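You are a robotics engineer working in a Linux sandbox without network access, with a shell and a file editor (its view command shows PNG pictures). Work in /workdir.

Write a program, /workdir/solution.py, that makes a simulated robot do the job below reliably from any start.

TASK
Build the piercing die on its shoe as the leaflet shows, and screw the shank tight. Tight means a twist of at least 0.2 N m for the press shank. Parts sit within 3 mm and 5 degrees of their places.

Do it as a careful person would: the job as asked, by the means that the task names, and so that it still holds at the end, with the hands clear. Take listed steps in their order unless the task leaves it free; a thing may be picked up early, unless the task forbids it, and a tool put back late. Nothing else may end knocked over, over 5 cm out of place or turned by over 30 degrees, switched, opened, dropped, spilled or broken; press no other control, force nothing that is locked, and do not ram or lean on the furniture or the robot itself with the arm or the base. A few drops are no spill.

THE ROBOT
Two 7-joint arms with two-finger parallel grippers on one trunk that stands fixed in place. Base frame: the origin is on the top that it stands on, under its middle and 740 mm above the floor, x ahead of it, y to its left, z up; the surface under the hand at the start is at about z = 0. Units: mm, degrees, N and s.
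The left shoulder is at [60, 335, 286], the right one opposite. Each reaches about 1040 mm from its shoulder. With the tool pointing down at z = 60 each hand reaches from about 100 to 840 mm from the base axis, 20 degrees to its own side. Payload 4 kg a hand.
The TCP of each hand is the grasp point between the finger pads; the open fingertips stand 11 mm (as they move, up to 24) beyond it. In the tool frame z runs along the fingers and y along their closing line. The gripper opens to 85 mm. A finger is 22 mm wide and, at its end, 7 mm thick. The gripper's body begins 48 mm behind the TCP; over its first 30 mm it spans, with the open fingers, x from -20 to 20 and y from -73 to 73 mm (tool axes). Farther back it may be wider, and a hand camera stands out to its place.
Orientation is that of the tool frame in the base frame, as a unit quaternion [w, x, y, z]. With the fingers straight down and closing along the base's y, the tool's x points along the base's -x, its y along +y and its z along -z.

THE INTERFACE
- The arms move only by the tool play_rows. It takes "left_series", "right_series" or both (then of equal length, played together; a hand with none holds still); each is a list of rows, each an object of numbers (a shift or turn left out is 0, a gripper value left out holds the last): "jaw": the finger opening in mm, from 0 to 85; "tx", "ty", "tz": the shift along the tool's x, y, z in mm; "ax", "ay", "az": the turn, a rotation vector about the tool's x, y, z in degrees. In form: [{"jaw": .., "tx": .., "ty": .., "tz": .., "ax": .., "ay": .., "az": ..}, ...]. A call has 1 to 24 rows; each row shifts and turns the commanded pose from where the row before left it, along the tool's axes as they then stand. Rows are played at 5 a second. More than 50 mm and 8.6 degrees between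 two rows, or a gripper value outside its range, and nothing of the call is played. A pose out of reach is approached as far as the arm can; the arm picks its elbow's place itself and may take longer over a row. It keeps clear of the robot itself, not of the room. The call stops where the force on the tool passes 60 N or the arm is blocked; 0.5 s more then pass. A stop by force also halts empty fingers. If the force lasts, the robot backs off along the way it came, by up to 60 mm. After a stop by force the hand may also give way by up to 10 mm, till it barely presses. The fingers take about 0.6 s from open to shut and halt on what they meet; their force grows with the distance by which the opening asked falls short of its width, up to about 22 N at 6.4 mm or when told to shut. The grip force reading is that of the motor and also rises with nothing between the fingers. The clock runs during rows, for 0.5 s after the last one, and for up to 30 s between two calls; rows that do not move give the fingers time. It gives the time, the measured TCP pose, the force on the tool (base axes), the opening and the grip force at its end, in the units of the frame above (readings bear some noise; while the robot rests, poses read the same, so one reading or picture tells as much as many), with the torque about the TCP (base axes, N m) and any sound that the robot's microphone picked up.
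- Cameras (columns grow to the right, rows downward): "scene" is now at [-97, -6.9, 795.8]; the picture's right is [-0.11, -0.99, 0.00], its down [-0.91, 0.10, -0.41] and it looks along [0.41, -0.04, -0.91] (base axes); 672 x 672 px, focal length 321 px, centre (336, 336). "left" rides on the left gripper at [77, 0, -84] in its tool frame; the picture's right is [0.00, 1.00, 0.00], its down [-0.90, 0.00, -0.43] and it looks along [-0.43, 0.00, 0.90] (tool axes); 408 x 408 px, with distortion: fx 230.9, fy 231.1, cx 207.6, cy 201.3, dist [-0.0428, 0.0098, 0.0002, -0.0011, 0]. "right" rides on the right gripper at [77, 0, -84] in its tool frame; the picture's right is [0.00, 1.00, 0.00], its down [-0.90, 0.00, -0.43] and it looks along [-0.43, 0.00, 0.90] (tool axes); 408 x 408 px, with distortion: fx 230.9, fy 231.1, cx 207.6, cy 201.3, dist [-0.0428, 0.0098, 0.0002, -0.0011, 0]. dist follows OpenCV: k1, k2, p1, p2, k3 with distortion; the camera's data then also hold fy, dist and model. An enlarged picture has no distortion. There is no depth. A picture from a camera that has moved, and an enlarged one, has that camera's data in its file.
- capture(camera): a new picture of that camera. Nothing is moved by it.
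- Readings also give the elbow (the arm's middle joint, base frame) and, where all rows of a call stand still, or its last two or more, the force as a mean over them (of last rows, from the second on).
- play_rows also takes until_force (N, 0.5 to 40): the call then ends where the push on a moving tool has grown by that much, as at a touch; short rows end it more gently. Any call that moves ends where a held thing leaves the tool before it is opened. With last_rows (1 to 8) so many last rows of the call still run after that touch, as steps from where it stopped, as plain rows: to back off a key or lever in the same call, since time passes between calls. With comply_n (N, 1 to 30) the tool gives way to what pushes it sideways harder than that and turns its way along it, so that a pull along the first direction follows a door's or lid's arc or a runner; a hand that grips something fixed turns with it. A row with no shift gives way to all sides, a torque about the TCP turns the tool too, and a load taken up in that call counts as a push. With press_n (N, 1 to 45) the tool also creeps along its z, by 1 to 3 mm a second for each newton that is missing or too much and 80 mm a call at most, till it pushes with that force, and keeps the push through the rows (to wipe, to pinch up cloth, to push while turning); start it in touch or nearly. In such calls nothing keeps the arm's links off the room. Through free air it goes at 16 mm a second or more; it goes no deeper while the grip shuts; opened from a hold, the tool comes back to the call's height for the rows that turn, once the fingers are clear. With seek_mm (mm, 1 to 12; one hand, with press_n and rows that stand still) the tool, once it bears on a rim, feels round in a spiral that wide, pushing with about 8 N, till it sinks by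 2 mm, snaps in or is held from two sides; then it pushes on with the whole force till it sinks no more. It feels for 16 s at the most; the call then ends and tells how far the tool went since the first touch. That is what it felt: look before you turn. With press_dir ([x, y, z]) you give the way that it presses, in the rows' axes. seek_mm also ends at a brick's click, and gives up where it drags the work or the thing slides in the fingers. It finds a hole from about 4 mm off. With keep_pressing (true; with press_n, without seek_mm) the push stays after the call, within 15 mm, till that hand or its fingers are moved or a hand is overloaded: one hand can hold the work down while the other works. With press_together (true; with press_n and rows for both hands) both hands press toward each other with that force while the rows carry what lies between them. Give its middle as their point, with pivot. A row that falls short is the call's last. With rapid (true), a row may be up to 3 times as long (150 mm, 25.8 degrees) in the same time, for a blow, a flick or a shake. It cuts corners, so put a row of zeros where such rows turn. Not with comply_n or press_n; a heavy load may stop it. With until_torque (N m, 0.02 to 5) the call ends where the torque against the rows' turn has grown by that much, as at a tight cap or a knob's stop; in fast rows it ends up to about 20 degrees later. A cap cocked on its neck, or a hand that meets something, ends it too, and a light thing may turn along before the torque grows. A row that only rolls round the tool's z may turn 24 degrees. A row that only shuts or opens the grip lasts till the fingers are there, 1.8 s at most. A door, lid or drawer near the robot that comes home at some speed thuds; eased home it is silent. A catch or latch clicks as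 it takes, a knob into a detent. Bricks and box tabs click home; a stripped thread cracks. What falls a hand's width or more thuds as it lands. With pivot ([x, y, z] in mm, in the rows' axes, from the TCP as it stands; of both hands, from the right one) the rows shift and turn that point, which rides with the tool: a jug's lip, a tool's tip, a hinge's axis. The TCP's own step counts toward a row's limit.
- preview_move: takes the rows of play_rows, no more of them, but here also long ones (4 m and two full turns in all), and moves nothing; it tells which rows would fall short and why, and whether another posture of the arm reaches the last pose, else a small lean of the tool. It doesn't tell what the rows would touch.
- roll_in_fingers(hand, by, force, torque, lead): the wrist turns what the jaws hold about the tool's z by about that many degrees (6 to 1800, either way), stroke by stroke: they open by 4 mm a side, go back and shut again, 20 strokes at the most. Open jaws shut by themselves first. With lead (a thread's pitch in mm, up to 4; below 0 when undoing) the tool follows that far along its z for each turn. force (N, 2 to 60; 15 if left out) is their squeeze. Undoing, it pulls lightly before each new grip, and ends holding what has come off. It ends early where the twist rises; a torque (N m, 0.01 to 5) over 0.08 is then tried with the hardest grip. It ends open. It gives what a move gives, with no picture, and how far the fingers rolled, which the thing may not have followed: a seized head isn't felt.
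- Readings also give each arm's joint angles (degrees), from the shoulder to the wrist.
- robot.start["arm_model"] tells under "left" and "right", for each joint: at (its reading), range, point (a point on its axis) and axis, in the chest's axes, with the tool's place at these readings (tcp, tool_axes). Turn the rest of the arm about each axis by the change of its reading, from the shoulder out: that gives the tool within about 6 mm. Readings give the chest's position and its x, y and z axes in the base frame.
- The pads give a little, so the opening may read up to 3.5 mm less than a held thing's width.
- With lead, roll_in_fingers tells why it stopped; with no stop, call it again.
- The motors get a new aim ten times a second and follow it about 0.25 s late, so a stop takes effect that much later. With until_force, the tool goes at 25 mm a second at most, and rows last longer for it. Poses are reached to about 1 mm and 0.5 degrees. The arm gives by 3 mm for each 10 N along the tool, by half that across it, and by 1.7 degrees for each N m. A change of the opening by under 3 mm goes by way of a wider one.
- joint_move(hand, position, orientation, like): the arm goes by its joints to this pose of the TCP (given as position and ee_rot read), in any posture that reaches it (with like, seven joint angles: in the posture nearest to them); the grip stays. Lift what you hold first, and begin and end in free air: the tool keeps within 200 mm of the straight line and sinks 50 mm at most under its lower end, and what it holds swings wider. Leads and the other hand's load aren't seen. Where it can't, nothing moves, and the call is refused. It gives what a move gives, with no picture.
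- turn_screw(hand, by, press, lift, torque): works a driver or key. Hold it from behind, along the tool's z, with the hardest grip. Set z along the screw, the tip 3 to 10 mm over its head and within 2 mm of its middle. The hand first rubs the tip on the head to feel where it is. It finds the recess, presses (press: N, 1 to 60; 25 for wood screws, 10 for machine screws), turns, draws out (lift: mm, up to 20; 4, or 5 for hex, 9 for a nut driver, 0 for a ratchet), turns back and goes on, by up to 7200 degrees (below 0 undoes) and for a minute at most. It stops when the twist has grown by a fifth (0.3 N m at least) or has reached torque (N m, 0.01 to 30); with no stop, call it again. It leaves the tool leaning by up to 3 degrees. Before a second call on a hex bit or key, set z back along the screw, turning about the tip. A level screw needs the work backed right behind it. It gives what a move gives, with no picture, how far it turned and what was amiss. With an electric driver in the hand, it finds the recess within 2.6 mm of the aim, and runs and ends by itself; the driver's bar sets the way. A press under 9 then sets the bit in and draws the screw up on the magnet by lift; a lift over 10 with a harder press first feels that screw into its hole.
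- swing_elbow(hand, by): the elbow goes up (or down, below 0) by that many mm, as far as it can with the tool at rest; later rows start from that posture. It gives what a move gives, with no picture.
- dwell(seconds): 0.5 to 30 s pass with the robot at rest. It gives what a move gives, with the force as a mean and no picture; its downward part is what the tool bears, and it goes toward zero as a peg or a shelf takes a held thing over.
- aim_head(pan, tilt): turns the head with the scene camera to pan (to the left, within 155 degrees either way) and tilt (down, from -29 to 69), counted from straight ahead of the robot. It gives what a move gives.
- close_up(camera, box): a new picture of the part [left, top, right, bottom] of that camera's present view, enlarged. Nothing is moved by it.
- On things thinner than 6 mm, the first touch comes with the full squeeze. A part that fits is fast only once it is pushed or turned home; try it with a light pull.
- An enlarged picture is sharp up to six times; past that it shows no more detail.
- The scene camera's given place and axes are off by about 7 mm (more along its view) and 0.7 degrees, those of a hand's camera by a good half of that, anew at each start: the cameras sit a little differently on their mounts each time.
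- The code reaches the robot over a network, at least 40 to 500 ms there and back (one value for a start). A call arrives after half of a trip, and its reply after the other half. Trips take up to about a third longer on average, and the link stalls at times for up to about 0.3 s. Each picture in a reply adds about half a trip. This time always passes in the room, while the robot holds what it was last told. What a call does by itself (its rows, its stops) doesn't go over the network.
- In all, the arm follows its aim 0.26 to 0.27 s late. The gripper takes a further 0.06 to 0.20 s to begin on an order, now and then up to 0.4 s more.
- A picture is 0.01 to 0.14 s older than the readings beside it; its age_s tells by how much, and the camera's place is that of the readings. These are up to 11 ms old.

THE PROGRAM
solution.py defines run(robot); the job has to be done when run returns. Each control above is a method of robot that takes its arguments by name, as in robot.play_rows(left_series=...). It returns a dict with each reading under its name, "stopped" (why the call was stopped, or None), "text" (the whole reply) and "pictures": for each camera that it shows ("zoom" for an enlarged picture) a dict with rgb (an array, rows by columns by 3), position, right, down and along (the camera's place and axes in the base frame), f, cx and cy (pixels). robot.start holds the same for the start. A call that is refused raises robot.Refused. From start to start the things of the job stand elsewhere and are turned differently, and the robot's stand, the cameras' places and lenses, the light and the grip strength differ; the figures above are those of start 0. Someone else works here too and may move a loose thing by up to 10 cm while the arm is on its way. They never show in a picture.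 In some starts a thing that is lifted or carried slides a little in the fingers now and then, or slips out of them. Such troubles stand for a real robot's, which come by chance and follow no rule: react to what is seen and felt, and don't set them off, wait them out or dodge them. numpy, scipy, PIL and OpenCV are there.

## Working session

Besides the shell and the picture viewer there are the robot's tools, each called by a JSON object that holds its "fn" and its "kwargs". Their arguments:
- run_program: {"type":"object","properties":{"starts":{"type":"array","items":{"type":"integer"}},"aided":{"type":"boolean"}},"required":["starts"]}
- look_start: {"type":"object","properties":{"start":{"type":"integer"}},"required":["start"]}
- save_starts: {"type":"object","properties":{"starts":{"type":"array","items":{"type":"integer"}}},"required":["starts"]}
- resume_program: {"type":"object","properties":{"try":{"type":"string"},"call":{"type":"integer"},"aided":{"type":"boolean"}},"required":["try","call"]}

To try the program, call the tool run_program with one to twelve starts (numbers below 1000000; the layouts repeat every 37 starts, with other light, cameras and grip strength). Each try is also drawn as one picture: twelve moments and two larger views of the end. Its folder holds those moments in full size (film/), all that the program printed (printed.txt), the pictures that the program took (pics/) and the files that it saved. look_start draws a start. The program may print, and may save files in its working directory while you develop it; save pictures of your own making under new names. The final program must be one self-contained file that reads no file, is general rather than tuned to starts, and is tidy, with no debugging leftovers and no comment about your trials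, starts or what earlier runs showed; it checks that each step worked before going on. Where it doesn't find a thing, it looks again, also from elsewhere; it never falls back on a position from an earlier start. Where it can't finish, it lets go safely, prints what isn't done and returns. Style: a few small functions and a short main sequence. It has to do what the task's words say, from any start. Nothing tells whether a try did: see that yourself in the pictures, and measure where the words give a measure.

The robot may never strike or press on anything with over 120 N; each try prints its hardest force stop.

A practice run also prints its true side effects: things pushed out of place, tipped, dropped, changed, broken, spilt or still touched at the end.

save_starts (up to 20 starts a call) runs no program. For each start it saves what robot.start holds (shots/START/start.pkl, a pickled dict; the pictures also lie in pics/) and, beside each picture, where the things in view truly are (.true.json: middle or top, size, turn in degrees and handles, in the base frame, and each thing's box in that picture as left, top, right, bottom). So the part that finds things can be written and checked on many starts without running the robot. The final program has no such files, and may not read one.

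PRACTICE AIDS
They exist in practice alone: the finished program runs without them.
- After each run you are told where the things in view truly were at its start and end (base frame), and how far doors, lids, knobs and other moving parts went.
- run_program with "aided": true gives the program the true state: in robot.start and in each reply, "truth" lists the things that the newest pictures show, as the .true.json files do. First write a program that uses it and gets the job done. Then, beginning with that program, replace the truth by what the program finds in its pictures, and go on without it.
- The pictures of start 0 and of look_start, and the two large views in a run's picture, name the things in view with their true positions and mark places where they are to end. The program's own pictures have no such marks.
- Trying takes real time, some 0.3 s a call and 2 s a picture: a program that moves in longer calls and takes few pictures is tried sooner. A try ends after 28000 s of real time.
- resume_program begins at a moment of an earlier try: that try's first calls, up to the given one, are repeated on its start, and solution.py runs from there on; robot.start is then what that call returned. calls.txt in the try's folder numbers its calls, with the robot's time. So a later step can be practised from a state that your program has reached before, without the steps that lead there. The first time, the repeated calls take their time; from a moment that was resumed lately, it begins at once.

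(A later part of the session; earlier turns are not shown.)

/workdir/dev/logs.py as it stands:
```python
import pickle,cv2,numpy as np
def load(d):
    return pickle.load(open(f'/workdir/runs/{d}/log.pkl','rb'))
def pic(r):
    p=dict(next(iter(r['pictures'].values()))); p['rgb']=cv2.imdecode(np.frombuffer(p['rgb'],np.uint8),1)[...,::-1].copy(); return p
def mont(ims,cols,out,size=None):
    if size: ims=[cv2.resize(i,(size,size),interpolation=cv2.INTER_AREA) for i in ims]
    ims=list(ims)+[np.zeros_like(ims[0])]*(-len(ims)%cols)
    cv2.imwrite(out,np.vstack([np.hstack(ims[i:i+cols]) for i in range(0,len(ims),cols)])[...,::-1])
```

```bash
cd /workdir; cat dev/p3_hand.py dev/p4_camera.py
```

```text
# ---------------------------------------------------------------- moving

class Hand(Reach):
    """One arm with its gripper and its camera."""

    def __init__(self, robot, name, scene):
        super().__init__(1 if name == "left" else -1, scene)
        self.robot, self.name = robot, name
        self.signs = np.array([-1, 1, 1, 1, 1, 1, 1] if name == "left" else [1, 1, -1, 1, -1, 1, -1])
        self.part = self.grip = None        # what it holds, and that part's pose in the tool frame
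        self.shaky = False                  # whether the part may have turned in the fingers
        self.dice = np.random.default_rng(0)
        self.read(robot.start)
        self.camera = Camera(robot, name)
        self.mount = inv(self.pose) @ self.camera.lens.given

    def read(self, reply):
        w, x, y, z = reply[f"{self.name}_ee_rot"]
        self.pose = shift(*reply[f"{self.name}_position"])
        self.pose[:3, :3] = Rotation.from_quat([x, y, z, w]).as_matrix()
        self.joints = self.signs * reply[f"{self.name}_joint angles"]
        self.opening = reply[f"{self.name}_opening"]
        self.force = np.array(reply[f"{self.name}_contact_force"])
        self.torque = np.array(reply[f"{self.name}_ft_torque"])
        if self.part and self.opening < self.part.kind.width - 7:
            lost, self.part = self.part, None
            lost.pose = self.pose @ self.grip
            self.scene.forget(lost)
            raise Trouble(f"the {lost.kind.name} slipped out of the fingers")
        return reply

    def play(self, rows, **options):
        return self.read(self.robot.play_rows(**{f"{self.name}_series": rows}, **options))

    def look(self, kind, pose, margin):
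        """An enlarged picture of the hand camera that takes in a thing, with a margin round it."""
        return self.camera.close_up(self.pose @ self.mount, corners(kind, pose, margin), finger_solids(self.pose, self.opening))

    def jaws(self, opening):
        self.play([{"jaw": float(np.clip(opening, 0, 85))}])

    def glide(self, goal, step=40, gain=1.0, **options):
        """Go straight to a pose; tell whether the hand got there without a stop."""
        move = inv(self.pose) @ goal
        way, twist = gain * move[:3, 3], gain * rotvec(move)
        count = int(max(np.linalg.norm(way) / step, np.linalg.norm(twist) / 6)) + 1
        steps = [[*way @ turn(*twist * i / count)[:3, :3], *twist] for i in range(count)]
        rows = [{key: float(value / count) for key, value in zip(("tx", "ty", "tz", "ax", "ay", "az"), each)}
                for each in steps]
        return not any(self.play(rows[i:i + 24], **options)["stopped"] for i in range(0, count, 24))

    def go(self, goal, step=40, **options):
        if not self.glide(goal, step, **options) or apart(self.pose, goal) > 8:
            raise Trouble(f"the {self.name} hand was held up on its way")

    def lift(self, by, step=20, **options):
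        return self.glide(shift(z=by) @ self.pose, step, **options)

    def settle(self, goal):
        """Take out what is left of the way to a pose close by."""
        for _ in range(3):
            if apart(self.pose, goal) < 0.35 and np.linalg.norm(rotvec(inv(self.pose) @ goal)) < 0.3:
                return
            self.glide(goal, gain=0.7)

    def rise(self, height):
        """Go straight up till the fingertips and what they hold are at least that high."""
        balls = self.balls()
        lowest = (apply(self.pose, balls[:, :3])[:, 2] - balls[:, 3]).min()
        if lowest < height - 3:
            self.lift(height - lowest, 40)

    def balls(self):
        balls = gripper_balls(self.opening)
        return np.vstack([balls, balls_of(self.part.kind, self.grip)]) if self.part else balls

    def gaps(self, path, solids):
        """How far arm, gripper and load keep from the solids at each posture of a path."""
        tools, links = forward(self.shoulder, path)
        return np.minimum(clearance(tools, self.balls(), solids), distance(links, solids).min(1) - LINK)

    def route(self, goal, solids):
        """Postures that lead to the goal with room to spare; detours are drawn at random."""
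        line = np.linspace(self.joints, goal, 4)
        for spread in np.linspace(0, 7, 500) ** 2:
            stops = line.copy()
            stops[1:3] += spread * (self.dice.normal(size=7) + self.dice.normal(size=(2, 7)) / 2) / 2
            stops[1:3] = stops[1:3].clip(-LIMITS, LIMITS)
            path = np.vstack([np.linspace(a, b, 16)[:-1] for a, b in zip(stops, stops[1:])] + [goal])
            gaps = self.gaps(path, solids + LOW_AIR)
            walked = np.r_[0, np.abs(np.diff(path, axis=0))[:, :6].max(1).cumsum()]
            need = np.minimum(gaps[0] - 4 + walked / 2, gaps[-1] - 4 + (walked[-1] - walked) / 2).clip(max=30)
            if (gaps >= need).all():
                return [stop for a, b in zip(stops, stops[1:]) for stop in self.split(a, b)] if spread \
                    else self.split(self.joints, goal)
        raise Trouble(f"the {self.name} arm finds no free way")

    def split(self, start, end):
        """A move of the joints, cut into pieces over which the tool goes nearly straight."""
        spots = forward(self.shoulder, np.linspace(start, end, 9))[0][:, :3, 3]
        bulge = np.linalg.norm(spots - np.linspace(spots[0], spots[-1], 9), axis=1).max()
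        if bulge < 110 and spots[:, 2].min() > spots[[0, -1], 2].min() - 25:
            return [end]
        return self.split(start, (start + end) / 2) + self.split((start + end) / 2, end)

    def travel(self, joints, pose=None, solids=None):
        """Go by the joints to a posture, and there to the exact pose if one is given."""
        solids = solids or self.room() + self.scene.solids(but=self.part)
        for _ in range(4):
            stops = self.route(joints, solids)
            poses = list(forward(self.shoulder, np.array(stops))[0])
            if pose is not None:
                poses[-1] = pose
            try:
                if all(self.swing(stop, at) for stop, at in zip(stops, poses)):
                    return
            except self.robot.Refused:
                continue
        raise Trouble(f"the {self.name} arm did not get where it was sent")

    def swing(self, joints, pose):
        x, y, z, w = Rotation.from_matrix(pose[:3, :3]).as_quat()
        reply = self.read(self.robot.joint_move(
            hand=self.name, position=pose[:3, 3].tolist(), orientation=[float(w), float(x), float(y), float(z)],
            like=(self.signs * joints).tolist()))
        if reply["stopped"]:
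            raise Trouble(f"the {self.name} arm was stopped: {reply['stopped']}")
        return np.abs(self.joints - joints).max() < 30

    def park(self, solids=None):
        if np.abs(self.joints - PARKED).max() > 15:
            self.travel(PARKED, solids=solids)


# ---------------------------------------------------------------- pictures

def pose_of(picture):
    pose = shift(*picture["position"])
    pose[:3, :3] = Rotation.from_matrix(np.array([picture[k] for k in ("right", "down", "along")]).T).as_matrix()
    return pose


class View:
    """A picture with the lens and the pose of its camera; fix takes the given pose to the true one."""

    def __init__(self, picture, fix, blinds=()):
        self.rgb, self.blinds = picture["rgb"].astype(np.float32), list(blinds)
        self.given = pose_of(picture)
        self.pose = self.given @ fix
        self.focal = np.array([picture["f"], picture.get("fy", picture["f"])])
        self.centre = np.array([picture["cx"], picture["cy"]]) - 0.5
        self.bend = np.array(picture.get("dist", np.zeros(5)))
        self.blurred = {}

    def project(self, points, pose=None):
        pose = self.pose if pose is None else pose
        ahead = (points - pose[:3, 3]) @ pose[:3, :3]
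        flat = ahead[..., :2] / np.maximum(ahead[..., 2:], 1)
        if self.bend.any():
            (k1, k2, p1, p2, k3), (x, y) = self.bend, np.moveaxis(flat.clip(-1.5, 1.5), -1, 0)
            r2 = x * x + y * y
            gain = 1 + r2 * (k1 + r2 * (k2 + r2 * k3))
            flat = np.stack((x * gain + 2 * p1 * x * y + p2 * (r2 + 2 * x * x),
                             y * gain + 2 * p2 * x * y + p1 * (r2 + 2 * y * y)), -1)
        return flat * self.focal + self.centre

    def shows(self, pixels):
        return ((pixels > 3) & (pixels < np.array(self.rgb.shape[1::-1]) - 4)).all(-1)

    def scale(self, point):
        """Pixels to the millimetre at a point."""
        return self.focal[0] / max(50, (point - self.pose[:3, 3]) @ self.pose[:3, 2])

    @cached_property
    def colours(self):
        """For each colour, how well each pixel fits it, from 0 to 1."""
        red, green, blue = np.log(cv2.GaussianBlur(self.rgb, (0, 0), 1) + 6).transpose(2, 0, 1)
        warm, yellow = red - green, green - blue
        bench = (np.abs(warm - 0.3) < 0.17) & (np.abs(yellow - 0.42) < 0.22)
        if bench.mean() > 0.05:     # take out the colour cast, which the bench gives away
            warm, yellow = warm - np.median(warm[bench]) + 0.26, yellow - np.median(yellow[bench]) + 0.37
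        wood = ramp(warm + yellow, 0.3, 0.5) * ramp(warm, 0.65, 0.5) * ramp(yellow - warm, 0.6, 0.4) * ramp(warm, 0.1, 0.2)
        light = green - (np.median(green[wood > 0.5]) if wood.mean() > 0.05 else np.median(green))
        plain = ramp(np.abs(warm + yellow - 0.05), 0.55, 0.35) * ramp(np.abs(warm), 0.35, 0.2)
        return {"wood": wood, "red": ramp(warm, 0.6, 0.85), "green": ramp(warm, -0.2, -0.4) * ramp(yellow, 0, 0.15),
                "blue": ramp(yellow, -0.25, -0.45), "brass": ramp(yellow - warm, 0.3, 0.6) * ramp(warm, 0, 0.1),
                "dark": plain * ramp(light, 0.1, -0.2), "grey": plain * ramp(light, -0.9, -0.6),
                "light": plain * ramp(light, -0.3, 0)}

    @cached_property
    def edges(self):
        """Thin lines along the picture's edges, as vectors at twice the angle of their normals."""
        smooth = cv2.GaussianBlur(self.rgb, (0, 0), 1)
        dx, dy = (cv2.Sobel(smooth, cv2.CV_32F, *order) for order in ((1, 0), (0, 1)))
        doubled = np.dstack([(dx * dx - dy * dy).sum(2), 2 * (dx * dy).sum(2)])
        strength = np.linalg.norm(doubled, axis=2) ** 0.5 + 1e-3
        grain = 6 + 2 * np.percentile(strength, 35)
        lines = cv2.Canny(dx.astype(np.int16), dy.astype(np.int16), 0.5 * grain, 0.8 * grain, L2gradient=True) > 0
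        return doubled * (lines * ramp(strength, 0.5 * grain, 2.5 * grain) / strength ** 2)[..., None]

    def agreement(self, pixels, normals, slack):
        """How well each row of pixels lies on edges with these normals, give or take slack pixels."""
        slack = 1.2 * 1.5 ** round(max(0, np.log(slack / 1.2) / np.log(1.5)))
        if slack not in self.blurred:
            self.blurred[slack] = cv2.GaussianBlur(self.edges, (0, 0), slack) * slack * 2.5
        seen, (x, y) = sample(self.blurred[slack], pixels), np.moveaxis(normals, -1, 0)
        return (seen[..., 0] * (x * x - y * y) + seen[..., 1] * 2 * x * y).clip(-0.5, 1).mean(-1)

    def offsets(self, pixels, normals, reach):
        """How far along its normal the strongest edge lies from each pixel, and how far to trust that."""
        steps = np.arange(-reach - 2, reach + 2.1, 0.5)
        profiles = sample(self.rgb, pixels[:, None] + steps[:, None] * normals[:, None])
        slopes = np.linalg.norm(ndimage.gaussian_filter1d(profiles, 1.6, axis=1, order=1), axis=2)
        peaks = (slopes >= np.roll(slopes, 1, 1)) & (slopes > np.roll(slopes, -1, 1)) & (np.abs(steps) <= reach)
        best = np.argmax(peaks * slopes * np.exp(-(steps / reach) ** 2), 1).clip(1, len(steps) - 2)
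        rows = np.arange(len(best))
        before, top, after = (slopes[rows, best + i] for i in (-1, 0, 1))
        fine = (before - after) / np.minimum(before - 2 * top + after, -1e-6) / 4
        return steps[best] + fine.clip(-0.5, 0.5), peaks[rows, best] * ramp(top, 0.6, 2.5)


def ramp(values, none, full):
    return np.clip((values - none) / (full - none), 0, 1).astype(np.float32)


def sample(image, pixels):
    return cv2.remap(image.astype(np.float32, copy=False), pixels.astype(np.float32), None, cv2.INTER_LINEAR)


class Camera:
    def __init__(self, robot, name):
        self.robot, self.name, self.fix = robot, name, np.eye(4)
        self.lens = View(robot.start["pictures"][name], self.fix)

    def enlarged(self, left, top, size, blinds=()):
        box = [int(left), int(top), int(left) + int(size), int(top) + int(size)]
        return View(self.robot.close_up(camera=self.name, box=box)["pictures"]["zoom"], self.fix, blinds)

    def mosaic(self):
        """The whole picture, and its middle again, pieced together from enlarged ones."""
        whole, strips = View(self.robot.capture(camera=self.name)["pictures"][self.name], self.fix), []
        size = len(whole.rgb) // 4
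        lefts = [size // 2 + column * size for column in range(3)]
        for y in (size, 2 * size):
            tiles = [self.enlarged(x, y, size) for x in lefts]
            for x, tile in zip(lefts, tiles):
                tile.rgb *= whole.rgb[y:y + size, x:x + size].mean() / tile.rgb.mean()
            tiles[0].rgb = np.hstack([tile.rgb for tile in tiles])
            strips.append(tiles[0])
        strips[0].rgb = np.vstack([strip.rgb for strip in strips])
        return whole, strips[0]

    def close_up(self, given, points, blinds=()):
        """An enlarged picture that takes in these points, when the camera's given pose is that."""
        full = len(self.lens.rgb)
        pixels = self.lens.project(points, given @ self.fix).clip(0, full)
        size = np.clip(np.ptp(pixels, axis=0).max() + 4, full / 6, full)
        left, top = ((pixels.min(0) + pixels.max(0) - size) / 2).clip(0, full - size)
        return self.enlarged(left, top, size, blinds)


def corners(kind, pose, margin):
    """Corners of a box round a thing."""
    size = np.max([(2 * s[2],) * 2 if kind.round else s[2:] for s in kind.sections], 0) / 2 + margin
    return apply(pose, np.array([(x * size[0], y * size[1], z) for x in (1, -1) for y in (1, -1)
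                                 for z in (-margin / 2, kind.height + margin / 2)]))
```

```bash
cd /workdir; cat dev/p5_see.py
```

```text
# ---------------------------------------------------------------- fitting shapes to pictures

SEEN = 0.6                  # the match from which a thing counts as found


@cache
def lines_of(kind):
    """Points and tangents along a shape's edges; a round shape is taken as seen from its +x."""
    def line(a, b, count):
        return np.c_[np.linspace(a, b, count), np.tile(np.subtract(b, a) / np.linalg.norm(np.subtract(b, a)), (count, 1))]

    lines = []
    for x, z, radius in kind.rings:
        angles = np.linspace(0, 2 * np.pi, 32 if kind.round else 16, endpoint=False)
        cos, sin = np.cos(angles), np.sin(angles)
        lines.append(np.c_[x + radius * cos, radius * sin, z + 0 * cos, -sin, cos, 0 * cos])
    for bottom, top, *size in kind.sections:
        for side in (1, -1):
            if kind.round:
                y = side * size[0]
                lines.append(line((0, y, bottom + 1.5), (0, y, top - 1.5), min(16, int((top - bottom - 2) / 2.5))))
            else:
                x, y = np.array(size) / 2 - 0.5
                for z, count in ((top, 16), (bottom, 4)):
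                    lines.append(line((9 - x, side * y, z), (x - 9, side * y, z), count))
                    lines.append(line((side * x, 9 - y, z), (side * x, y - 9, z), count * 3 // 4))
    return np.vstack(lines)


@cache
def spots_of(kind):
    """Points on a shape that show its colour."""
    bottom, top, *size = kind.sections[-1]
    if kind.round:
        angles = np.arange(10) * np.pi / 5
        return np.c_[0.7 * size[0] * np.cos(angles), 0.7 * size[0] * np.sin(angles), top - np.arange(10) % 2 * 3 - 1]
    return np.array([(x * (size[0] / 2 - 6), y * (size[1] / 2 - 7), top) for x in np.linspace(-1, 1, 7) for y in (1, -1)])


def facing(kind, poses, eye):
    """The poses, with a round shape turned about its own axis so that its +x faces the eye."""
    if not kind.round:
        return poses
    toward = ((eye - poses[:, :3, 3])[:, None] @ poses[:, :3, :3])[:, 0]
    turned = poses.copy()
    turned[:, :3, :3] = poses[:, :3, :3] @ Rotation.from_euler("z", np.arctan2(toward[:, 1], toward[:, 0])).as_matrix()
    return turned


def in_sight(view, points, solids):
    rays = view.pose[:3, 3] - points
    rays /= np.linalg.norm(rays, axis=1)[:, None]
    along = points[:, None] + rays[:, None] * np.r_[1.5, 3:100:3, 100:260:8][:, None]
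    return view.shows(view.project(points)) & (distance(along, solids + view.blinds, 0).min(1) > -0.5)


def outline(view, kind, pose, others=()):
    """Points on the edges that a view shows of a thing, and points a little further along these edges."""
    pose, lines = facing(kind, pose[None], view.pose[:3, 3])[0], lines_of(kind)
    points, further = apply(pose, lines[:, :3]), apply(pose, lines[:, :3] + lines[:, 3:] / 5)
    seen = in_sight(view, points, solids_of(Thing(kind, pose)) + list(others))
    return points[seen], further[seen]


def traced(view, points, further):
    """Pixels and normals of an outline."""
    pixels = view.project(points)
    along = view.project(further) - pixels
    return pixels, along[..., ::-1] * [1, -1] / (np.linalg.norm(along, axis=-1, keepdims=True) + 1e-6)


def tint(view, kind, poses, colour=None):
    """How much of a kind's colour, or of another, the view shows where it would be at each of the poses."""
    return sample(view.colours[colour or kind.colour], view.project(apply(poses, spots_of(kind)))).mean(1)


def match(view, kind, pose, others=()):
    """How well a view bears out that a thing is at a pose, from 0 to 1; None if it cannot tell."""
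    points, further = outline(view, kind, pose, others)
    if len(points) < 28:
        return None
    pixels, normals = traced(view, points, further)
    spots = apply(pose, spots_of(kind))
    spots = spots[in_sight(view, spots, list(others))]
    colour = sample(view.colours[kind.colour], view.project(spots)[None]).mean() if len(spots) else 1
    return view.agreement(pixels[None], normals, 0.45 * view.scale(pose[:3, 3]))[0] * min(1, 0.3 + colour)


def fit(view, kind, pose, spread, others=(), axes=np.eye(3)):
    """The pose near by at which a shape fits a view best. Spread tells how far it may be shifted
    along, and turned about, each of the axes. Random trials get close; least squares do the rest."""
    frame, spread, dice = shift(*(pose @ shift(z=kind.height * 0.8))[:3, 3]), np.array(spread, float), np.random.default_rng(0)
    frame[:3, :3] = axes
    change, scale = np.zeros(6), view.scale(frame[:3, 3])

    def moved(six):
        return frame @ nudge(six) @ inv(frame)

    for share, reach in ((1, 0), (0.35, 0), (0.1, 0), (0, 3.5), (0, 2.5), (0, 2)):
        points, further = outline(view, kind, moved(change) @ pose, others)
        if len(points) < 12:
            break
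        pixels, normals = traced(view, points, further)
        slopes = np.stack([view.project(apply(moved(step), points)) - pixels for step in np.eye(6) / 10], -1) * 10
        if share:
            trials = dice.uniform(-share, share, (1500, 6)) * spread
            shifts = np.einsum("pak,tk->tpa", slopes, trials)
            scores = view.agreement(pixels + shifts, normals, shifts.std() / 7 + 0.3 * scale)
            change += trials[np.argmax(scores - 0.03 * (((change + trials) / (spread + 1e-6)) ** 2).sum(1))]
        else:
            offsets, trust = view.offsets(pixels, normals, reach)
            across = np.einsum("pak,pa->pk", slopes, normals) * spread
            weights = trust / (1 + (2.5 * offsets / reach) ** 2) * 20 / len(points) / (0.3 + 0.15 * scale) ** 2
            change += spread * np.linalg.solve(across.T * weights @ across + 9 * np.eye(6),
                                               across.T * weights @ offsets - 9 * change / (spread + 1e-6))
    return moved(change) @ pose


def refit(view, kind, pose, reach, others):
    """The match and the pose of a thing that rests on a level face, if it is known to about that many mm."""
    pose = fit(view, kind, pose, (reach, reach, 0, 0, 0, 0 if kind.round and upright(pose) else min(15, 4 + reach / 2)), others)
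    return match(view, kind, pose, others) or 0, pose


def in_seat(view, kind, seat, others):
    """How well a view bears out that a part sits in a seat; the higher it seems to stand, the less."""
    pose = fit(view, kind, seat, (1, 1, 12, 0.3, 0.3, 0.5), others)
    return (match(view, kind, pose, others) or 0) * ramp(abs(pose[2, 3] - seat[2, 3]), 4, 2)


def search(view, kind, rest, support, others):
    """The matches and poses at which a kind shows over a support, best first; rest is its pose at the origin."""
    step, top = 3 if kind.round else 6, apply(rest, spots_of(kind)).mean(0)
    grid = points_on(support, step)
    pixels = view.project(grid + [0, 0, top[2]]).round().astype(int)
    grid, pixels = grid[view.shows(pixels)], pixels[view.shows(pixels)]
    if not len(grid):
        return []
    scale = view.scale(np.median(grid, 0))
    grid = grid[cv2.GaussianBlur(view.colours[kind.colour], (0, 0), 4 * scale)[pixels[:, 1], pixels[:, 0]] > 0.3]
    grid = grid[distance(grid + [0, 0, top[2]], others, 3) > 2]
    angles = range(0, 180, 5) if not kind.round else [0] if upright(rest) else range(0, 360, 8)
    poses, scores, found = [np.zeros((0, 4, 4))], [[]], []
    for angle, first in product(angles, range(0, len(grid), 4000)):
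        trials = np.tile(turn(z=angle) @ shift(-top[0], -top[1]) @ rest, (len(grid[first:first + 4000]), 1, 1))
        trials[:, :3, 3] += grid[first:first + 4000]
        trials = trials[tint(view, kind, trials) > 0.5]
        if len(trials):
            poses.append(trials)
            scores.append(rough_match(view, kind, trials, 0.45 * step * scale))
    poses, scores = np.vstack(poses), np.concatenate(scores)
    while len(found) < 8 and len(poses) and scores.max() > 0.12:
        pose = poses[np.argmax(scores)]
        keep = np.linalg.norm(poses[:, :3, 3] - pose[:3, 3], axis=1) > 3 * step
        poses, scores = poses[keep], scores[keep]
        if fits_in(kind, pose, others):
            found.append(refit(view, kind, pose, step, others))
    return sorted(found, key=lambda each: -each[0])


def fits_in(kind, pose, others):
    return clearance(pose[None], balls_of(kind, np.eye(4)), others)[0] > -7


def rough_match(view, kind, poses, slack):
    """A quick measure of how well a shape fits at each of many poses."""
    poses, lines = facing(kind, poses, view.pose[:3, 3]), lines_of(kind)
    lines = lines[(lines[:, 2] > kind.height - 1) | (lines[:, 0] >= 0) & kind.round][::2]
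    pixels, normals = traced(view, apply(poses, lines[:, :3]), apply(poses, lines[:, :3] + lines[:, 3:] / 5))
    return view.agreement(pixels, normals, slack) * (0.5 + tint(view, kind, poses) / 2)


def calibrate(shoe, views):
    """Find how the cameras really sit, and where the shoe really is, from their views of it."""
    cameras, sightings = list(views), []
    for index, camera in enumerate(cameras):
        for view in views[camera]:
            pose = fit(view, SHOE, shoe.pose, (25, 25, 0, 0, 0, 3))
            pose = fit(view, SHOE, pose, (4, 4, 9, 1, 1, 1))
            if (match(view, SHOE, pose) or 1) > 0.4:
                points, further = outline(view, SHOE, pose)
                pixels, normals = traced(view, points, further)
                offsets, trust = view.offsets(pixels, normals, 2.5)
                sightings.append((index, view, apply(inv(pose), points), pixels + offsets[:, None] * normals,
                                  normals * trust[:, None] / view.scale(pose[:3, 3])))
    doubt = np.ravel([(7, 7, 12, 0.7, 0.7, 0.7) if camera.name == "scene" else (4, 4, 6, 0.4, 0.4, 0.4) for camera in cameras])

    def placed(values):
        return shift(*values[:2]) @ shoe.pose @ turn(z=values[2])

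    def misses(values):
        fixes = [nudge(six) for six in values[3:].reshape(-1, 6)]
        return np.concatenate([((view.project(apply(placed(values), points), view.given @ fixes[index]) - pixels)
                                * normals).sum(1) for index, view, points, pixels, normals in sightings]
                              + [0.3 * values[3:] / doubt])

    values = least_squares(misses, least_squares(misses, np.zeros(3 + len(doubt))).x, loss="soft_l1", f_scale=0.3).x
    shoe.pose = placed(values)
    for camera, six in zip(cameras, values[3:].reshape(-1, 6)):
        camera.fix = nudge(six)


# ---------------------------------------------------------------- keeping track of the things

def bench_in(view):
    """The bench top as a box: the largest patch of wood that a view shows."""
    wood = cv2.erode((view.colours["wood"] > 0.5).astype(np.uint8), np.ones((5, 5)))
    count, labels, sizes, _ = cv2.connectedComponentsWithStats(wood)
    if count < 2:
        raise Trouble("the bench is not in view")
    grid = points_on(solid(shift(500), 0, 0, 1600, 1800), 10)
    patch = sample(labels == 1 + np.argmax(sizes[1:, cv2.CC_STAT_AREA]), view.project(grid)[:, None])[:, 0] > 0.5
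    middle, size, angle = cv2.minAreaRect(grid[patch, :2].astype(np.float32))
    return solid(shift(*middle) @ turn(z=angle), -200, 0, *size)


def leaflet_in(view, shoe):
    """The pose of the leaflet, which leans on its stand at one of the shoe's long sides."""
    poses = np.array([shoe @ turn(z=angle) @ shift(y=135) @ turn(x=LEAFLET_LEAN) @ shift(y=148) for angle in (0, 180)])
    wood = sample(view.colours["wood"], view.project(apply(poses, points_on(solid(shift(), 0, 0, 340, 200), 20))))
    return fit(view, LEAFLET, poses[np.argmin(wood.mean(1))], (70, 40, 0, 0, 0, 5), axes=shoe[:3, :3])


def rests_of(scene, kind):
    """How a kind may rest, likeliest first: its pose at the origin, and the thing that bears it, if any."""
    yield (shift(z=PILLAR_IN_RACK), next(iter(scene.all(RACK)), None)) if kind is PILLAR else (shift(), None)
    if kind.width and any(thing.kind is kind for thing in scene.gone):
        rests = [kind.on_its_side, shift()] if kind.lying else [shift()]
        yield from ((rest, None) for rest in rests[:2 if kind is PILLAR else -1])
        for thing in [thing for thing in scene.things if upright(thing.pose) and not thing.kind.round]:
            yield from ((shift(z=thing.pose[2, 3] + thing.kind.height) @ rest, thing) for rest in rests)


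def discover(scene, view, kind):
    """Add to the scene the things of a kind that it lacks and that the view shows."""
    for rest, bearer in rests_of(scene, kind):
        if not scene.lacks(kind):
            return
        support = solids_of(bearer)[0] if bearer else scene.bench
        for score, pose in search(view, kind, rest, support, scene.solids(but=bearer) + TRUNK):
            score -= 0.1 * sum(thing.kind is kind and apart(thing.pose, pose) < 15 for thing in scene.gone)
            if score > SEEN and scene.lacks(kind) and fits_in(kind, pose, scene.solids(but=bearer)):
                scene.things.append(Thing(kind, pose))


def review(scene, view):
    """Bring what is known of the loose things into line with a view."""
    for thing in [thing for thing in scene.things if thing.kind in LOOSE and not thing.seated]:
        others = scene.solids(but=thing)
        if match(view, thing.kind, thing.pose, others) is not None:
            score, pose = refit(view, thing.kind, thing.pose, 12, others)
            if score > SEEN - 0.1:
                thing.pose = pose
            elif tint(view, thing.kind, thing.pose[None], "wood")[0] > 0.3:
                scene.forget(thing)
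    for kind in LOOSE:
        discover(scene, view, kind)
```

```bash
cd /workdir; cat dev/p6_job.py
```

```text
# ---------------------------------------------------------------- looking round

class Cell:
    """The robot at its bench. The hand that is at work comes first; the other one is parked."""

    def __init__(self, robot):
        self.robot, self.scene = robot, Scene()
        self.hands = [Hand(robot, name, self.scene) for name in ("left", "right")]
        self.head = Camera(robot, "scene")

    def use(self, hand):
        if hand is not self.hands[0]:
            self.hands[0].park()
            self.hands.reverse()
        return hand


def park_at_start(cell):
    """Park both arms before the room is known: they stay within the space that they have."""
    for hand in cell.hands:
        tools, links = forward(hand.shoulder, hand.joints[None])
        points = np.vstack([links[0], tools[0, :3, 3]])
        side = max(410, (points[:, 1] * hand.side).max() + 60)
        hand.park(TRUNK + hand.other_arm[:1] + [solid(shift(), -200, 220, 5000, 5000),
                                                solid(shift(y=hand.side * (side + 530)), 0, 2000, 5000, 1000),
                                                solid(shift(points[:, 0].max() + 650), 0, 2000, 1000, 5000)])


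def find_shoe(cell):
    """Map the bench, the shoe and the leaflet with the head camera; return the view that showed them."""
    scene = cell.scene
    for pan, tilt in ((0, 56), (15, 60), (-15, 52)):
        cell.robot.aim_head(pan=pan, tilt=tilt)
        whole, sharp = cell.head.mosaic()
        scene.bench = bench_in(whole)
        for score, pose in search(sharp, SHOE, shift(), scene.bench, TRUNK):
            if score > SEEN - 0.1:
                scene.things += [Thing(SHOE, pose), Thing(LEAFLET, leaflet_in(whole, pose))]
                return sharp
    raise Trouble("the shoe is nowhere to be seen")


def views_of_shoe(hand):
    """Pictures of the bare shoe, taken with the wrist rolled three ways."""
    shoe, views = hand.scene.shoe, []
    for roll, back in ((-90, 150), (0, 190), (90, 150)):
        vantage = hand.vantage(shoe[:3, 3] + [0, 0, SHOE.height], back, roll)
        if vantage.cost < np.inf:
            hand.travel(vantage.joints, vantage.tool)
            views += [hand.look(SHOE, shoe, 25)] + [hand.look(BUTTON, shoe @ shift(x, 0, 15), 50) for x in (55, -55)]
    return views


def get_ready(cell):
    park_at_start(cell)
    views = {cell.head: [find_shoe(cell)]}
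    for hand in list(cell.hands):
        views[hand.camera] = views_of_shoe(cell.use(hand))
    calibrate(cell.scene.all(SHOE)[0], views)


def views_of_bench(cell):
    """The head's view of the bench, then the hands' views, first of where the head sees least of it."""
    cell.hands[0].park()
    whole, sharp = cell.head.mosaic()
    yield sharp
    points = points_on(cell.scene.bench, 160, 140)
    open_to_view = sample(cv2.GaussianBlur(whole.colours["wood"], (0, 0), 15), whole.project(points)[None])[0]
    for point in points[np.argsort(open_to_view)]:
        for hand in cell.hands:
            vantage = hand.vantage(point, 230)
            if vantage.cost < np.inf:
                cell.use(hand).travel(vantage.joints, vantage.tool)
                yield hand.look(CUP, shift(*point), 90)
                break


def find(cell, kind, seat):
    """Look till all the parts of a kind are known; one that slipped may have fallen into the seat."""
    scene = cell.scene
    for view in views_of_bench(cell):
        if scene.gone and in_seat(view, kind, seat, scene.solids()) > SEEN:
            scene.things.append(Thing(kind, seat, seated=True))
        review(scene, view)
        if not scene.lacks(kind):
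            return


def locate(hand, part, reach):
    """Measure a part's place, which is known to about that many mm, from close by."""
    view, others = hand.look(part.kind, part.pose, reach + 4), hand.scene.solids(but=part)
    if match(view, part.kind, part.pose, others) is not None:
        score, part.pose = refit(view, part.kind, part.pose, reach, others)
        if score < SEEN - 0.2:
            hand.scene.forget(part)
            raise Trouble(f"the {part.kind.name} is not where it was")


def measure_grip(hand):
    """Measure how the held part sits in the fingers: it may have sunk or, in a shaky grip, turned."""
    kind, pose, across = hand.part.kind, hand.pose @ hand.grip, hand.pose[:3, 1]
    sway, pitch = (4, 9) if hand.shaky else (0.6, 0.3 if kind.round else 1.5)
    view = hand.look(kind, pose, 12)
    pose = fit(view, kind, pose, (sway, 0.5, 12, 0.3, pitch, 0.5), axes=np.c_[np.cross(across, (0, 0, 1)), across, (0, 0, 1)])
    if (match(view, kind, pose) or 0) > 0.2:
        hand.grip = inv(hand.pose) @ pose


# ---------------------------------------------------------------- handling a part

def approach(cell, seat, parts):
    """Bring a hand over one of the parts, look at it and its neighbours, and return the plan for it."""
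    best = decide(cell.hands, sorted(parts, key=lambda part: apart(part.pose, seat)), seat)
    for _ in range(4):
        hand, part = cell.use(best.arm), best.part
        hand.jaws(best.pick.jaw)
        hand.travel(best.pick.joints, best.pick.hover)
        review(cell.scene, hand.look(part.kind, part.pose, 90))
        if part not in cell.scene.things:
            raise Trouble(f"the {part.kind.name} is not where it was")
        locate(hand, part, 12)
        best = decide(cell.hands, [part], seat)
        if best.arm is hand and np.abs(best.pick.joints - hand.joints).max() < 20:
            if abs(hand.opening - best.pick.jaw) > 4:
                hand.jaws(best.pick.jaw)
            hand.go(best.pick.hover)
            return best
    raise Trouble(f"no steady plan was found for the {part.kind.name}")


def grasp(hand, part, pick):
    """Go down to a part from the hover, grip it and lift it."""
    grip = inv(pick.tool) @ part.pose
    hand.go(shift(z=45) @ pick.tool)
    locate(hand, part, 8)
    tool = part.pose @ inv(grip)
    if apart(tool, pick.tool) > 6:
        raise Trouble(f"the {part.kind.name} has moved")
    hand.go(shift(z=part.kind.height - part.kind.grip + part.kind.pinch + 5) @ tool)
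    hand.go(tool, step=6, until_force=6)
    hand.settle(tool)
    hand.jaws(0)
    if abs(hand.opening - part.kind.width) > 5:
        hand.jaws(pick.jaw)
        raise Trouble(f"the jaws missed the {part.kind.name}")
    hand.part, hand.grip, hand.shaky = part, inv(hand.pose) @ part.pose, not upright(part.pose)
    hand.grip[1, 3] = 0
    hand.go(shift(z=30) @ hand.pose, step=10)
    hand.go(shift(z=pick.hover[2, 3] - hand.pose[2, 3]) @ hand.pose, step=25)
    measure_grip(hand)


def aim(hand, goal):
    """The tool pose at which the held part is let go at its goal, with the hand turned as it is."""
    tools = releases(hand.part.kind, goal, hand.grip)
    return tools[np.argmin(np.abs(tools - hand.pose)[:, :3, :3].sum((1, 2)))]


def pressing(hand, force):
    """The options of a call in which the tool pushes straight down."""
    return {"press_n": force, "press_dir": (-hand.pose[2, :3]).tolist()}


def put(hand, goal, depth):
    """Carry the held part over its goal, ease it down by depth, and let go."""
    part = hand.part
    place = hand.place(part, hand.grip, goal)
    if place.cost == np.inf:
        raise Trouble(f"the hand cannot set the {part.kind.name} down as it holds it")
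    hand.travel(place.joints, place.hover)
    for _ in range(3):
        entry = goal[2, 3] + depth - (aim(hand, goal) @ hand.grip)[2, 3]
        hand.go(shift(z=max(0, entry) + 22) @ aim(hand, goal), step=30)
        measure_grip(hand)
        tool = aim(hand, goal)
        hand.go(shift(z=max(0, entry) + 6) @ tool, step=10)
        hand.settle(shift(z=max(0, entry) + 6) @ tool)
        hand.glide(shift(z=-1) @ tool, step=5, until_force=7)
        if hand.pose[2, 3] > tool[2, 3] + 3 and depth:
            hand.play([{}, {}], seek_mm=3, **pressing(hand, 10))
        if hand.pose[2, 3] < tool[2, 3] + max(5, entry - 12):
            break
        hand.lift(entry + 10 + tool[2, 3] - hand.pose[2, 3], 8)
        hand.shaky = True
    else:
        raise Trouble(f"the {part.kind.name} does not go in")
    part.pose, hand.part = goal, None
    hand.jaws(place.jaw)
    hand.lift(50)


def push_home(hand, part):
    """Push on a part's top with the fingertips, and tell how much too high it stands."""
    top = part.pose[2, 3] + part.kind.height
    hand.jaws(part.kind.width - 8)
    hand.lift(top - 7 - lowest_finger(hand.pose, hand.opening), 4, until_force=6)
    proud = lowest_finger(hand.pose, hand.opening) - top
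    hand.lift(30)
    return proud


def confirm(hand, part):
    """Make sure that the part under the hand sits in its seat: by sight or, in doubt, by touch."""
    kind, scene = part.kind, hand.scene
    view = hand.look(kind, part.pose, 15)
    proud = 0 if in_seat(view, kind, part.pose, scene.solids(but=part)) > SEEN - 0.15 else push_home(hand, part)
    if proud < -4 or tint(view, kind, part.pose[None])[0] < 0.15:
        scene.forget(part)
        raise Trouble(f"the {kind.name} is not in its seat")
    if proud > 2.5:
        part.pose = shift(z=proud) @ part.pose
        raise Trouble(f"the {kind.name} stands too high")
    part.seated = True


def drag(hand, best):
    """Press on a flat part with closed fingertips and draw it along."""
    hand.go(shift(z=6) @ best.pick.tool)
    hand.settle(shift(z=3) @ best.pick.tool)
    if hand.glide(shift(z=-11) @ best.pick.tool, step=3, until_force=5):
        raise Trouble(f"the fingertips missed the {best.part.kind.name}")
    hand.play([{}, {}], **pressing(hand, 8))
    hand.glide(shift(*best.way) @ hand.pose, step=7, **pressing(hand, 8))
    best.part.pose = best.goal


def clear_away(hand):
    """Set down whatever the hand holds, and lift the hand."""
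    hand.rise(CARRY - 10)
    for spot in free_spots(hand.scene, hand.part) if hand.part else ():
        if hand.place(hand.part, hand.grip, spot).cost < np.inf:
            put(hand, spot, 0)
            hand.rise(CARRY - 10)
            return


# ---------------------------------------------------------------- the job

# The leaflet's steps: the part, x and z of its foot in the shoe's frame, and how far it slides in.
STEPS = ((BLOCK, 0, 25, 29), (BUTTON, 20, 25, 16), (BUTTON, -20, 25, 16), (STRIPPER, 0, 41, 13),
         (PILLAR, 78, 5, 20), (PILLAR, -78, 5, 20), (SPRING, 78, 30, 97), (SPRING, -78, 30, 97),
         (PUNCH_PLATE, 0, 80, 47), (PUNCH, 20, 49, 47), (PUNCH, -20, 49, 47), (TOP_PLATE, 0, 96, 31),
         (SHANK, 0, 96, 16))
TWIST, TIGHT = 0.35, 0.23   # N m to which the shank is rolled, and N m that it must then bear
PITCH, THREAD = 1.5, 10     # the lead of its thread, and how far it screws in


def advance(cell, kind, seat, depth):
    """Bring a part of this kind into the seat, or else nearer to it."""
    best = approach(cell, seat, cell.scene.loose(kind))
    if best.way is not None:
        drag(best.arm, best)
        return
    grasp(best.arm, best.part, best.pick)
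    put(best.arm, best.goal, depth if best.goal is seat else 0)
    if best.goal is seat:
        confirm(best.arm, best.part)


def mount(cell, kind, seat, depth):
    """Seat a part of this kind, taking up the work again after each mishap."""
    scene = cell.scene
    for _ in range(12):
        if any(part.seated and part.pose is seat for part in scene.all(kind)):
            return
        try:
            clear_away(cell.hands[0])
            if scene.lacks(kind) and (scene.gone or not scene.loose(kind)):
                find(cell, kind, seat)
            if scene.loose(kind):
                advance(cell, kind, seat, depth)
        except Trouble as trouble:
            print(f"Trying again: {trouble}.")
    raise Trouble(f"the {kind.name} could not be seated")


def twist_on(hand, tool):
    """The twist that the shank between the open jaws bears when the hand tries to turn it further."""
    hand.glide(shift(z=hand.pose[2, 3] - tool[2, 3]) @ tool)
    hand.jaws(0)
    rest = hand.torque[2]
    hand.play([{"az": 1.5}] * 12, until_torque=TWIST)
    twist = hand.torque[2] - rest
    hand.jaws(SHANK.width + 18)
    return twist


def tighten(cell):
    """Grip the shank from straight above and roll it home; check its twist and its height."""
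    shank = cell.scene.all(SHANK)[0]
    cell.hands[0].rise(CARRY + 30)
    pick, hand = min(((hand.pick(shank, shank.pose, 0), hand) for hand in cell.hands), key=lambda each: each[0].cost)
    if pick.cost == np.inf:
        raise Trouble("no hand can get over the shank")
    cell.use(hand).jaws(pick.jaw)
    hand.travel(pick.joints, shift(z=20) @ pick.hover)
    hand.go(pick.tool, step=6, until_force=6)
    hand.settle(pick.tool)
    for _ in range(8):
        if hand.read(cell.robot.roll_in_fingers(hand=hand.name, by=1800, torque=TWIST, lead=PITCH))["stopped"]:
            if twist_on(hand, pick.tool) > TIGHT:
                break
    else:
        raise Trouble("the shank does not get tight")
    hand.lift(50)
    shank.pose = shift(z=-THREAD) @ shank.pose
    if push_home(hand, shank) > 2.5:
        raise Trouble("the shank has jammed short of its place")


def run(robot):
    cell, steps = Cell(robot), list(STEPS)
    try:
        get_ready(cell)
        while steps:
            kind, x, z, depth = steps[0]
            mount(cell, kind, cell.scene.shoe @ shift(x, 0, z), depth)
            steps.pop(0)
        tighten(cell)
        print("The die is built and its shank is tight.")
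    except (Trouble, robot.Refused) as trouble:
        print(f"Stopped: {trouble}. Not done:", ", ".join([step[0].name for step in steps] + ["tightening the shank"]))
    with suppress(Trouble, robot.Refused):
        clear_away(cell.hands[0])
        cell.hands[0].rise(CARRY + 50)
```

```bash
cd /workdir; cat dev/devlog.py dev/logwrap.py dev/calls.py; python3 dev/calls.py 014_start6 384 400 j
```

```text
# ---- dev instrumentation (prints only; never feeds the truth back)
def _truth(): return _R.truth or []
def _near(kind, pose):
    c = (pose @ shift(z=kind.height / 2))[:3, 3]; ts = [t for t in _truth() if t['name'] == kind.name]
    if not ts: return None, None
    t = min(ts, key=lambda t: np.linalg.norm(t['centre'] - c)); return c - t['centre'], t
def _state(hand): return dict(hand=hand.name, tool=hand.pose.copy(), jaw=hand.opening, fix=hand.camera.fix.copy(), things=[(t.kind.name, t.pose.copy(), t.seated) for t in hand.scene.things])
def _wrap(name, before=None, after=None):
    f = globals()[name]
    def g(*a, **k):
        x = before(*a, **k) if before else None
        r = f(*a, **k)
        if after: after(x, r, *a, **k)
        return r
    globals()[name] = g
def _tag(t, **k): _R.tag = dict(tag=t, **k)
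def _six(p): return np.r_[p[:3, 3], rotvec(p)]
_M = [0]
_wrap('match', None, lambda x, r, *a, **k: _M.__setitem__(0, -1 if r is None else round(float(r), 2)))
_wrap('find_shoe', lambda c: _tag('survey'), lambda x, r, c: _tag('shoe'))
_wrap('get_ready', None, lambda x, r, c: P('ready shoe', c.scene.shoe[:2, 3], 'yaw %.1f' % heading(c.scene.shoe), *[_six(k.fix) for k in (c.head, c.hands[0].camera, c.hands[1].camera)], 'clock', _R.last['clock']))
_wrap('find', lambda c, k, s: (P('FIND', k.name, 'call', _R.n), _tag('find', fix=c.head.fix.copy(), bench=c.scene.bench, things=[(t.kind.name, t.pose.copy(), t.seated) for t in c.scene.things], gone=[(t.kind.name, t.pose.copy()) for t in c.scene.gone])),
      lambda x, r, c, k, s: P('  found; lacks', [k.name for k in LOOSE if c.scene.lacks(k)], 'call', _R.n, 'clock', _R.last['clock']))
def _rev(x, r, scene, view):
    for t in x:
        if t not in scene.things: P('   GONE', t.kind.name, t.pose[:3, 3], 'err', _near(t.kind, t.pose)[0], 'call', _R.n)
    for t in scene.things:
        e, tr = _near(t.kind, t.pose)
        if t not in x and len(x) > 2: P('   NEW', t.kind.name, t.pose[:3, 3], 'up' if upright(t.pose) else 'lying %.0f' % heading(t.pose), 'err', e, tr and tr['tilt'], 'call', _R.n)
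        elif e is not None and t.kind in LOOSE and np.linalg.norm(e) > 5 and not t.seated and (t, round(e[0] / 3)) not in _SAID: _SAID.add((t, round(e[0] / 3))); P('   OFF', t.kind.name, t.pose[:3, 3], e, 'call', _R.n)
_SAID = set()
_wrap('review', lambda s, v: list(s.things), _rev)
def _dec(x, b, arms, parts, seat):
    t = b.pick.tool; s = 'plan %s %s c%.0f %s lean %.0f %s' % (b.part.kind.name, b.arm.name[0], b.cost, t[:3, 3].round(), np.degrees(np.arccos(-t[2, 2].clip(-1, 1))) * np.sign(t[2, 0]), 'DRAG %s' % b.way[:2].round() if b.way is not None else '' if b.goal is seat else 'STAGE %s' % b.goal[:3, 3].round())
    _tag('hover', part=b.part.kind.name, at=b.part.pose.copy(), **_state(b.arm)); _PL[0] = s
_PL = ['']
_wrap('decide', None, _dec)
_wrap('approach', None, lambda x, r, *a: P(_PL[0], 'call', _R.n))
def _loc(x, r, hand, part, reach):
    e, t = _near(part.kind, part.pose)
    if _M[0] < .6 or e is not None and np.abs(e).max() > 1.6: P('   locate', reach, part.kind.name, 'm', _M[0], 'err', e, 'call', _R.n)
_wrap('locate', lambda h, p, reach: _tag('low' if reach < 10 else 'hover', part=p.kind.name, at=p.pose.copy(), **_state(h)), _loc)
def _held(x, r, hand):
    now = hand.pose @ hand.grip; e, t = _near(hand.part.kind, now); d = now[:3, 3] - x[:3, 3]; tilt = np.degrees(np.arccos(now[2, 2].clip(-1, 1)))
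    if _M[0] < .25 or hand.shaky or abs(d[2]) > 3.5 or e is not None and (np.abs(e[:2]).max() > 1.6 or abs(e[2]) > 3 or abs(t['tilt'] - tilt) > 1.6): P('   held', 'm', _M[0], 'moved', d, 'tilt %.1f' % tilt, 'err', e, t and t['tilt'], 'call', _R.n)
_wrap('measure_grip', lambda h: (_tag('held', part=h.part.kind.name, at=h.pose @ h.grip, **_state(h)), h.pose @ h.grip)[1], _held)
def _conf(x, r, hand, part):
    e, t = _near(part.kind, part.pose)
    if _M[0] < .5 or e is not None and (np.abs(e).max() > 1.2 or t['tilt'] > 1): P('   seated m', _M[0], 'err', e, t and t['tilt'], 'call', _R.n)
_wrap('confirm', lambda h, p: _tag('seated', part=p.kind.name, at=p.pose.copy(), **_state(h)), _conf)
_wrap('push_home', None, lambda x, r, h, p: P('   pushed', p.kind.name, '%.1f' % r))
_wrap('twist_on', None, lambda x, r, *a: P('   twist %.2f' % r))
def _drg(x, r, hand, best):
    if _truth(): hand.look(best.part.kind, best.part.pose, 30); e, t = _near(best.part.kind, best.part.pose); P('   dragged err', e, 'yaw', round(heading(best.part.pose)), t and t['yaw'], 'force', hand.force)
_wrap('drag', None, _drg)
_print = print
def print(*a, **k):
    if 'file' in k: return _print(*a, **k)
    P('>>', *a, 'call', _R.n, 'clock', _R.last['clock'], *([t['centre'] + [t['tilt']] for t in _truth() if t['name'] in a[0]][:2] if 'slip' in a[0] else []))
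    if not a[0].startswith('Trying'): _print(*a)
_run = run
def run(robot):
    global _R
    _R = Logged(robot)
    try: _run(_R)
    except Exception:
        import traceback; P(traceback.format_exc()); _print('CRASH')
    finally: save_log()


# ---- dev logging
import pickle as _pk, time as _tm
np.set_printoptions(suppress=True, precision=1, linewidth=220)
_OUT = open('out.txt', 'w'); LOG = []
def P(*a): print(*a, file=_OUT, flush=True)
class Logged:
    def __init__(s, robot): s._r = robot; s.start = robot.start; s.Refused = robot.Refused; s.n = 0; s.truth = robot.start.get('truth'); s.last = robot.start; s.tag = None
    def __getattr__(s, name):
        f = getattr(s._r, name)
        def call(**k):
            try: r = f(**k)
            except s.Refused as e:
                P('   REFUSED', name, str(e)[:150], {a: np.round(b, 0) if isinstance(b, list) and a != 'orientation' and 'series' not in a else '' for a, b in k.items()}); LOG.append((name, k, None, s.tag)); raise
            s.n += 1
            if 'left_position' in r: s.last = r
            if 'truth' in r: s.truth = r['truth']
            q = dict(r); q['pictures'] = {c: {**p, 'rgb': cv2.imencode('.png', p['rgb'][..., ::-1])[1].tobytes()} for c, p in r.get('pictures', {}).items()}
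            LOG.append((name, k, q, s.tag))
            if r.get('stopped') and not ('until_force' in k and 'as was asked' in r['stopped']): P('   stop', s.n, name, r['stopped'][:110])
            if 'seek_mm' in k: P('   seek', s.n, [l[:150] for l in r['text'].split('\n') if not l.startswith(('left', 'right', 'chest', 'head', 'clock'))])
            for l in r['text'].split('\n'):
                if any(w in l.lower() for w in ('sound', 'heard', 'microphone')): P('   SOUND', s.n, name, l[:150])
            if name == 'joint_move':
                d = np.array(r[k['hand'] + '_joint angles']) - k['like']
                if np.abs(d).max() > 12: P('   posture off', s.n, np.round(k['like']), np.round(d))
            return r
        return call
def save_log(): _pk.dump(LOG, open('log.pkl', 'wb'))
import sys
exec(open('/workdir/dev/logs.py').read())
np.set_printoptions(suppress=True,precision=1,linewidth=200)
L=[e for e in load(sys.argv[1]) if e[2]]
for j in range(int(sys.argv[2]),min(len(L),int(sys.argv[3]))+1):
    n,k,r,t=L[j-1]
    if 'left_position' in r:
        h=k.get('hand') or ('left' if 'left_series' in k else 'right'); S=k.get(h+'_series',[])
        print(j,n[:5],h[0],len(S) or '',[a for a in k if a[:5] in('until','press','seek_')][:1] or '',S[0].get('jaw','') if S else '',r[h+'_position'],r[h+'_opening'],'F',r[h+'_contact_force'],'T',r[h+'_ft_torque'][2],np.round(r[h+'_joint angles']).astype(int) if len(sys.argv)>4 else '',(r['stopped'] or '').split(';')[0][-60:])
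    else: print(j,n,t and t['tag'])
384 close_up seated
385 play_ r 1  0.0 [565.2, 87.6, 173.6] 0.2 F [-0.2, -0.9, -0.8] T -0.04 [ 41  40   0  77   5  43 -14] 
386 joint r    [701.8, 73.3, 163.2] 0.2 F [0.3, -0.4, 0.0] T 0.01 [ 33  50   0  63   4  39 -10] 
387 joint r    [827.9, 23.9, 148.6] 0.2 F [1.1, 0.2, 0.0] T -0.02 [25 60  0 49  2 34 -5] 
388 joint r    [936.7, -61.5, 133.7] 0.2 F [-0.3, -0.3, -0.4] T 0.02 [17 70 -1 35  2 30 -1] 
389 close_up hover
390 close_up hover
391 play_ r 1   [939.5, -62.3, 133.7] 0.2 F [1.2, 0.5, -0.6] T -0.01 [16 70 -1 34  2 31  0] 
392 play_ r 3   [939.9, -59.9, 50.9] 0.2 F [-0.9, 0.4, 0.6] T 0.0 [17 76 -1 35  2 24 -1] 
393 play_ r 1   [939.9, -61.7, 47.5] 0.2 F [0.6, 1.2, 0.8] T -0.01 [16 77 -2 35  2 23  0] 
394 play_ r 1   [938.7, -62.5, 47.2] 0.2 F [0.7, -0.2, 0.3] T 0.02 [16 76 -1 36  2 23  0] 
395 play_ r 1   [938.9, -62.7, 47.2] 0.2 F [0.2, 0.7, -0.4] T -0.01 [16 76 -1 36  2 23  0] 
396 play_ r 5 ['until_force']  [939.4, -61.4, 33.6] 0.2 F [-0.3, -0.2, 0.7] T 0.02 [17 78 -1 35  2 22 -1] 
397 play_ r 4   [939.0, -63.1, 173.2] 0.2 F [0.0, -0.2, -0.8] T -0.01 [16 68 -2 31  2 36  0] 
398 play_ r 1  0.0 [939.4, -62.8, 173.6] 0.2 F [0.7, 0.6, 0.3] T -0.02 [16 68 -2 31  2 36  0] 
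399 joint r    [939.1, -61.8, 132.9] 0.2 F [0.1, -0.3, 0.7] T -0.01 [16 70 -1 34  2 31  0] 
400 close_up hover
```

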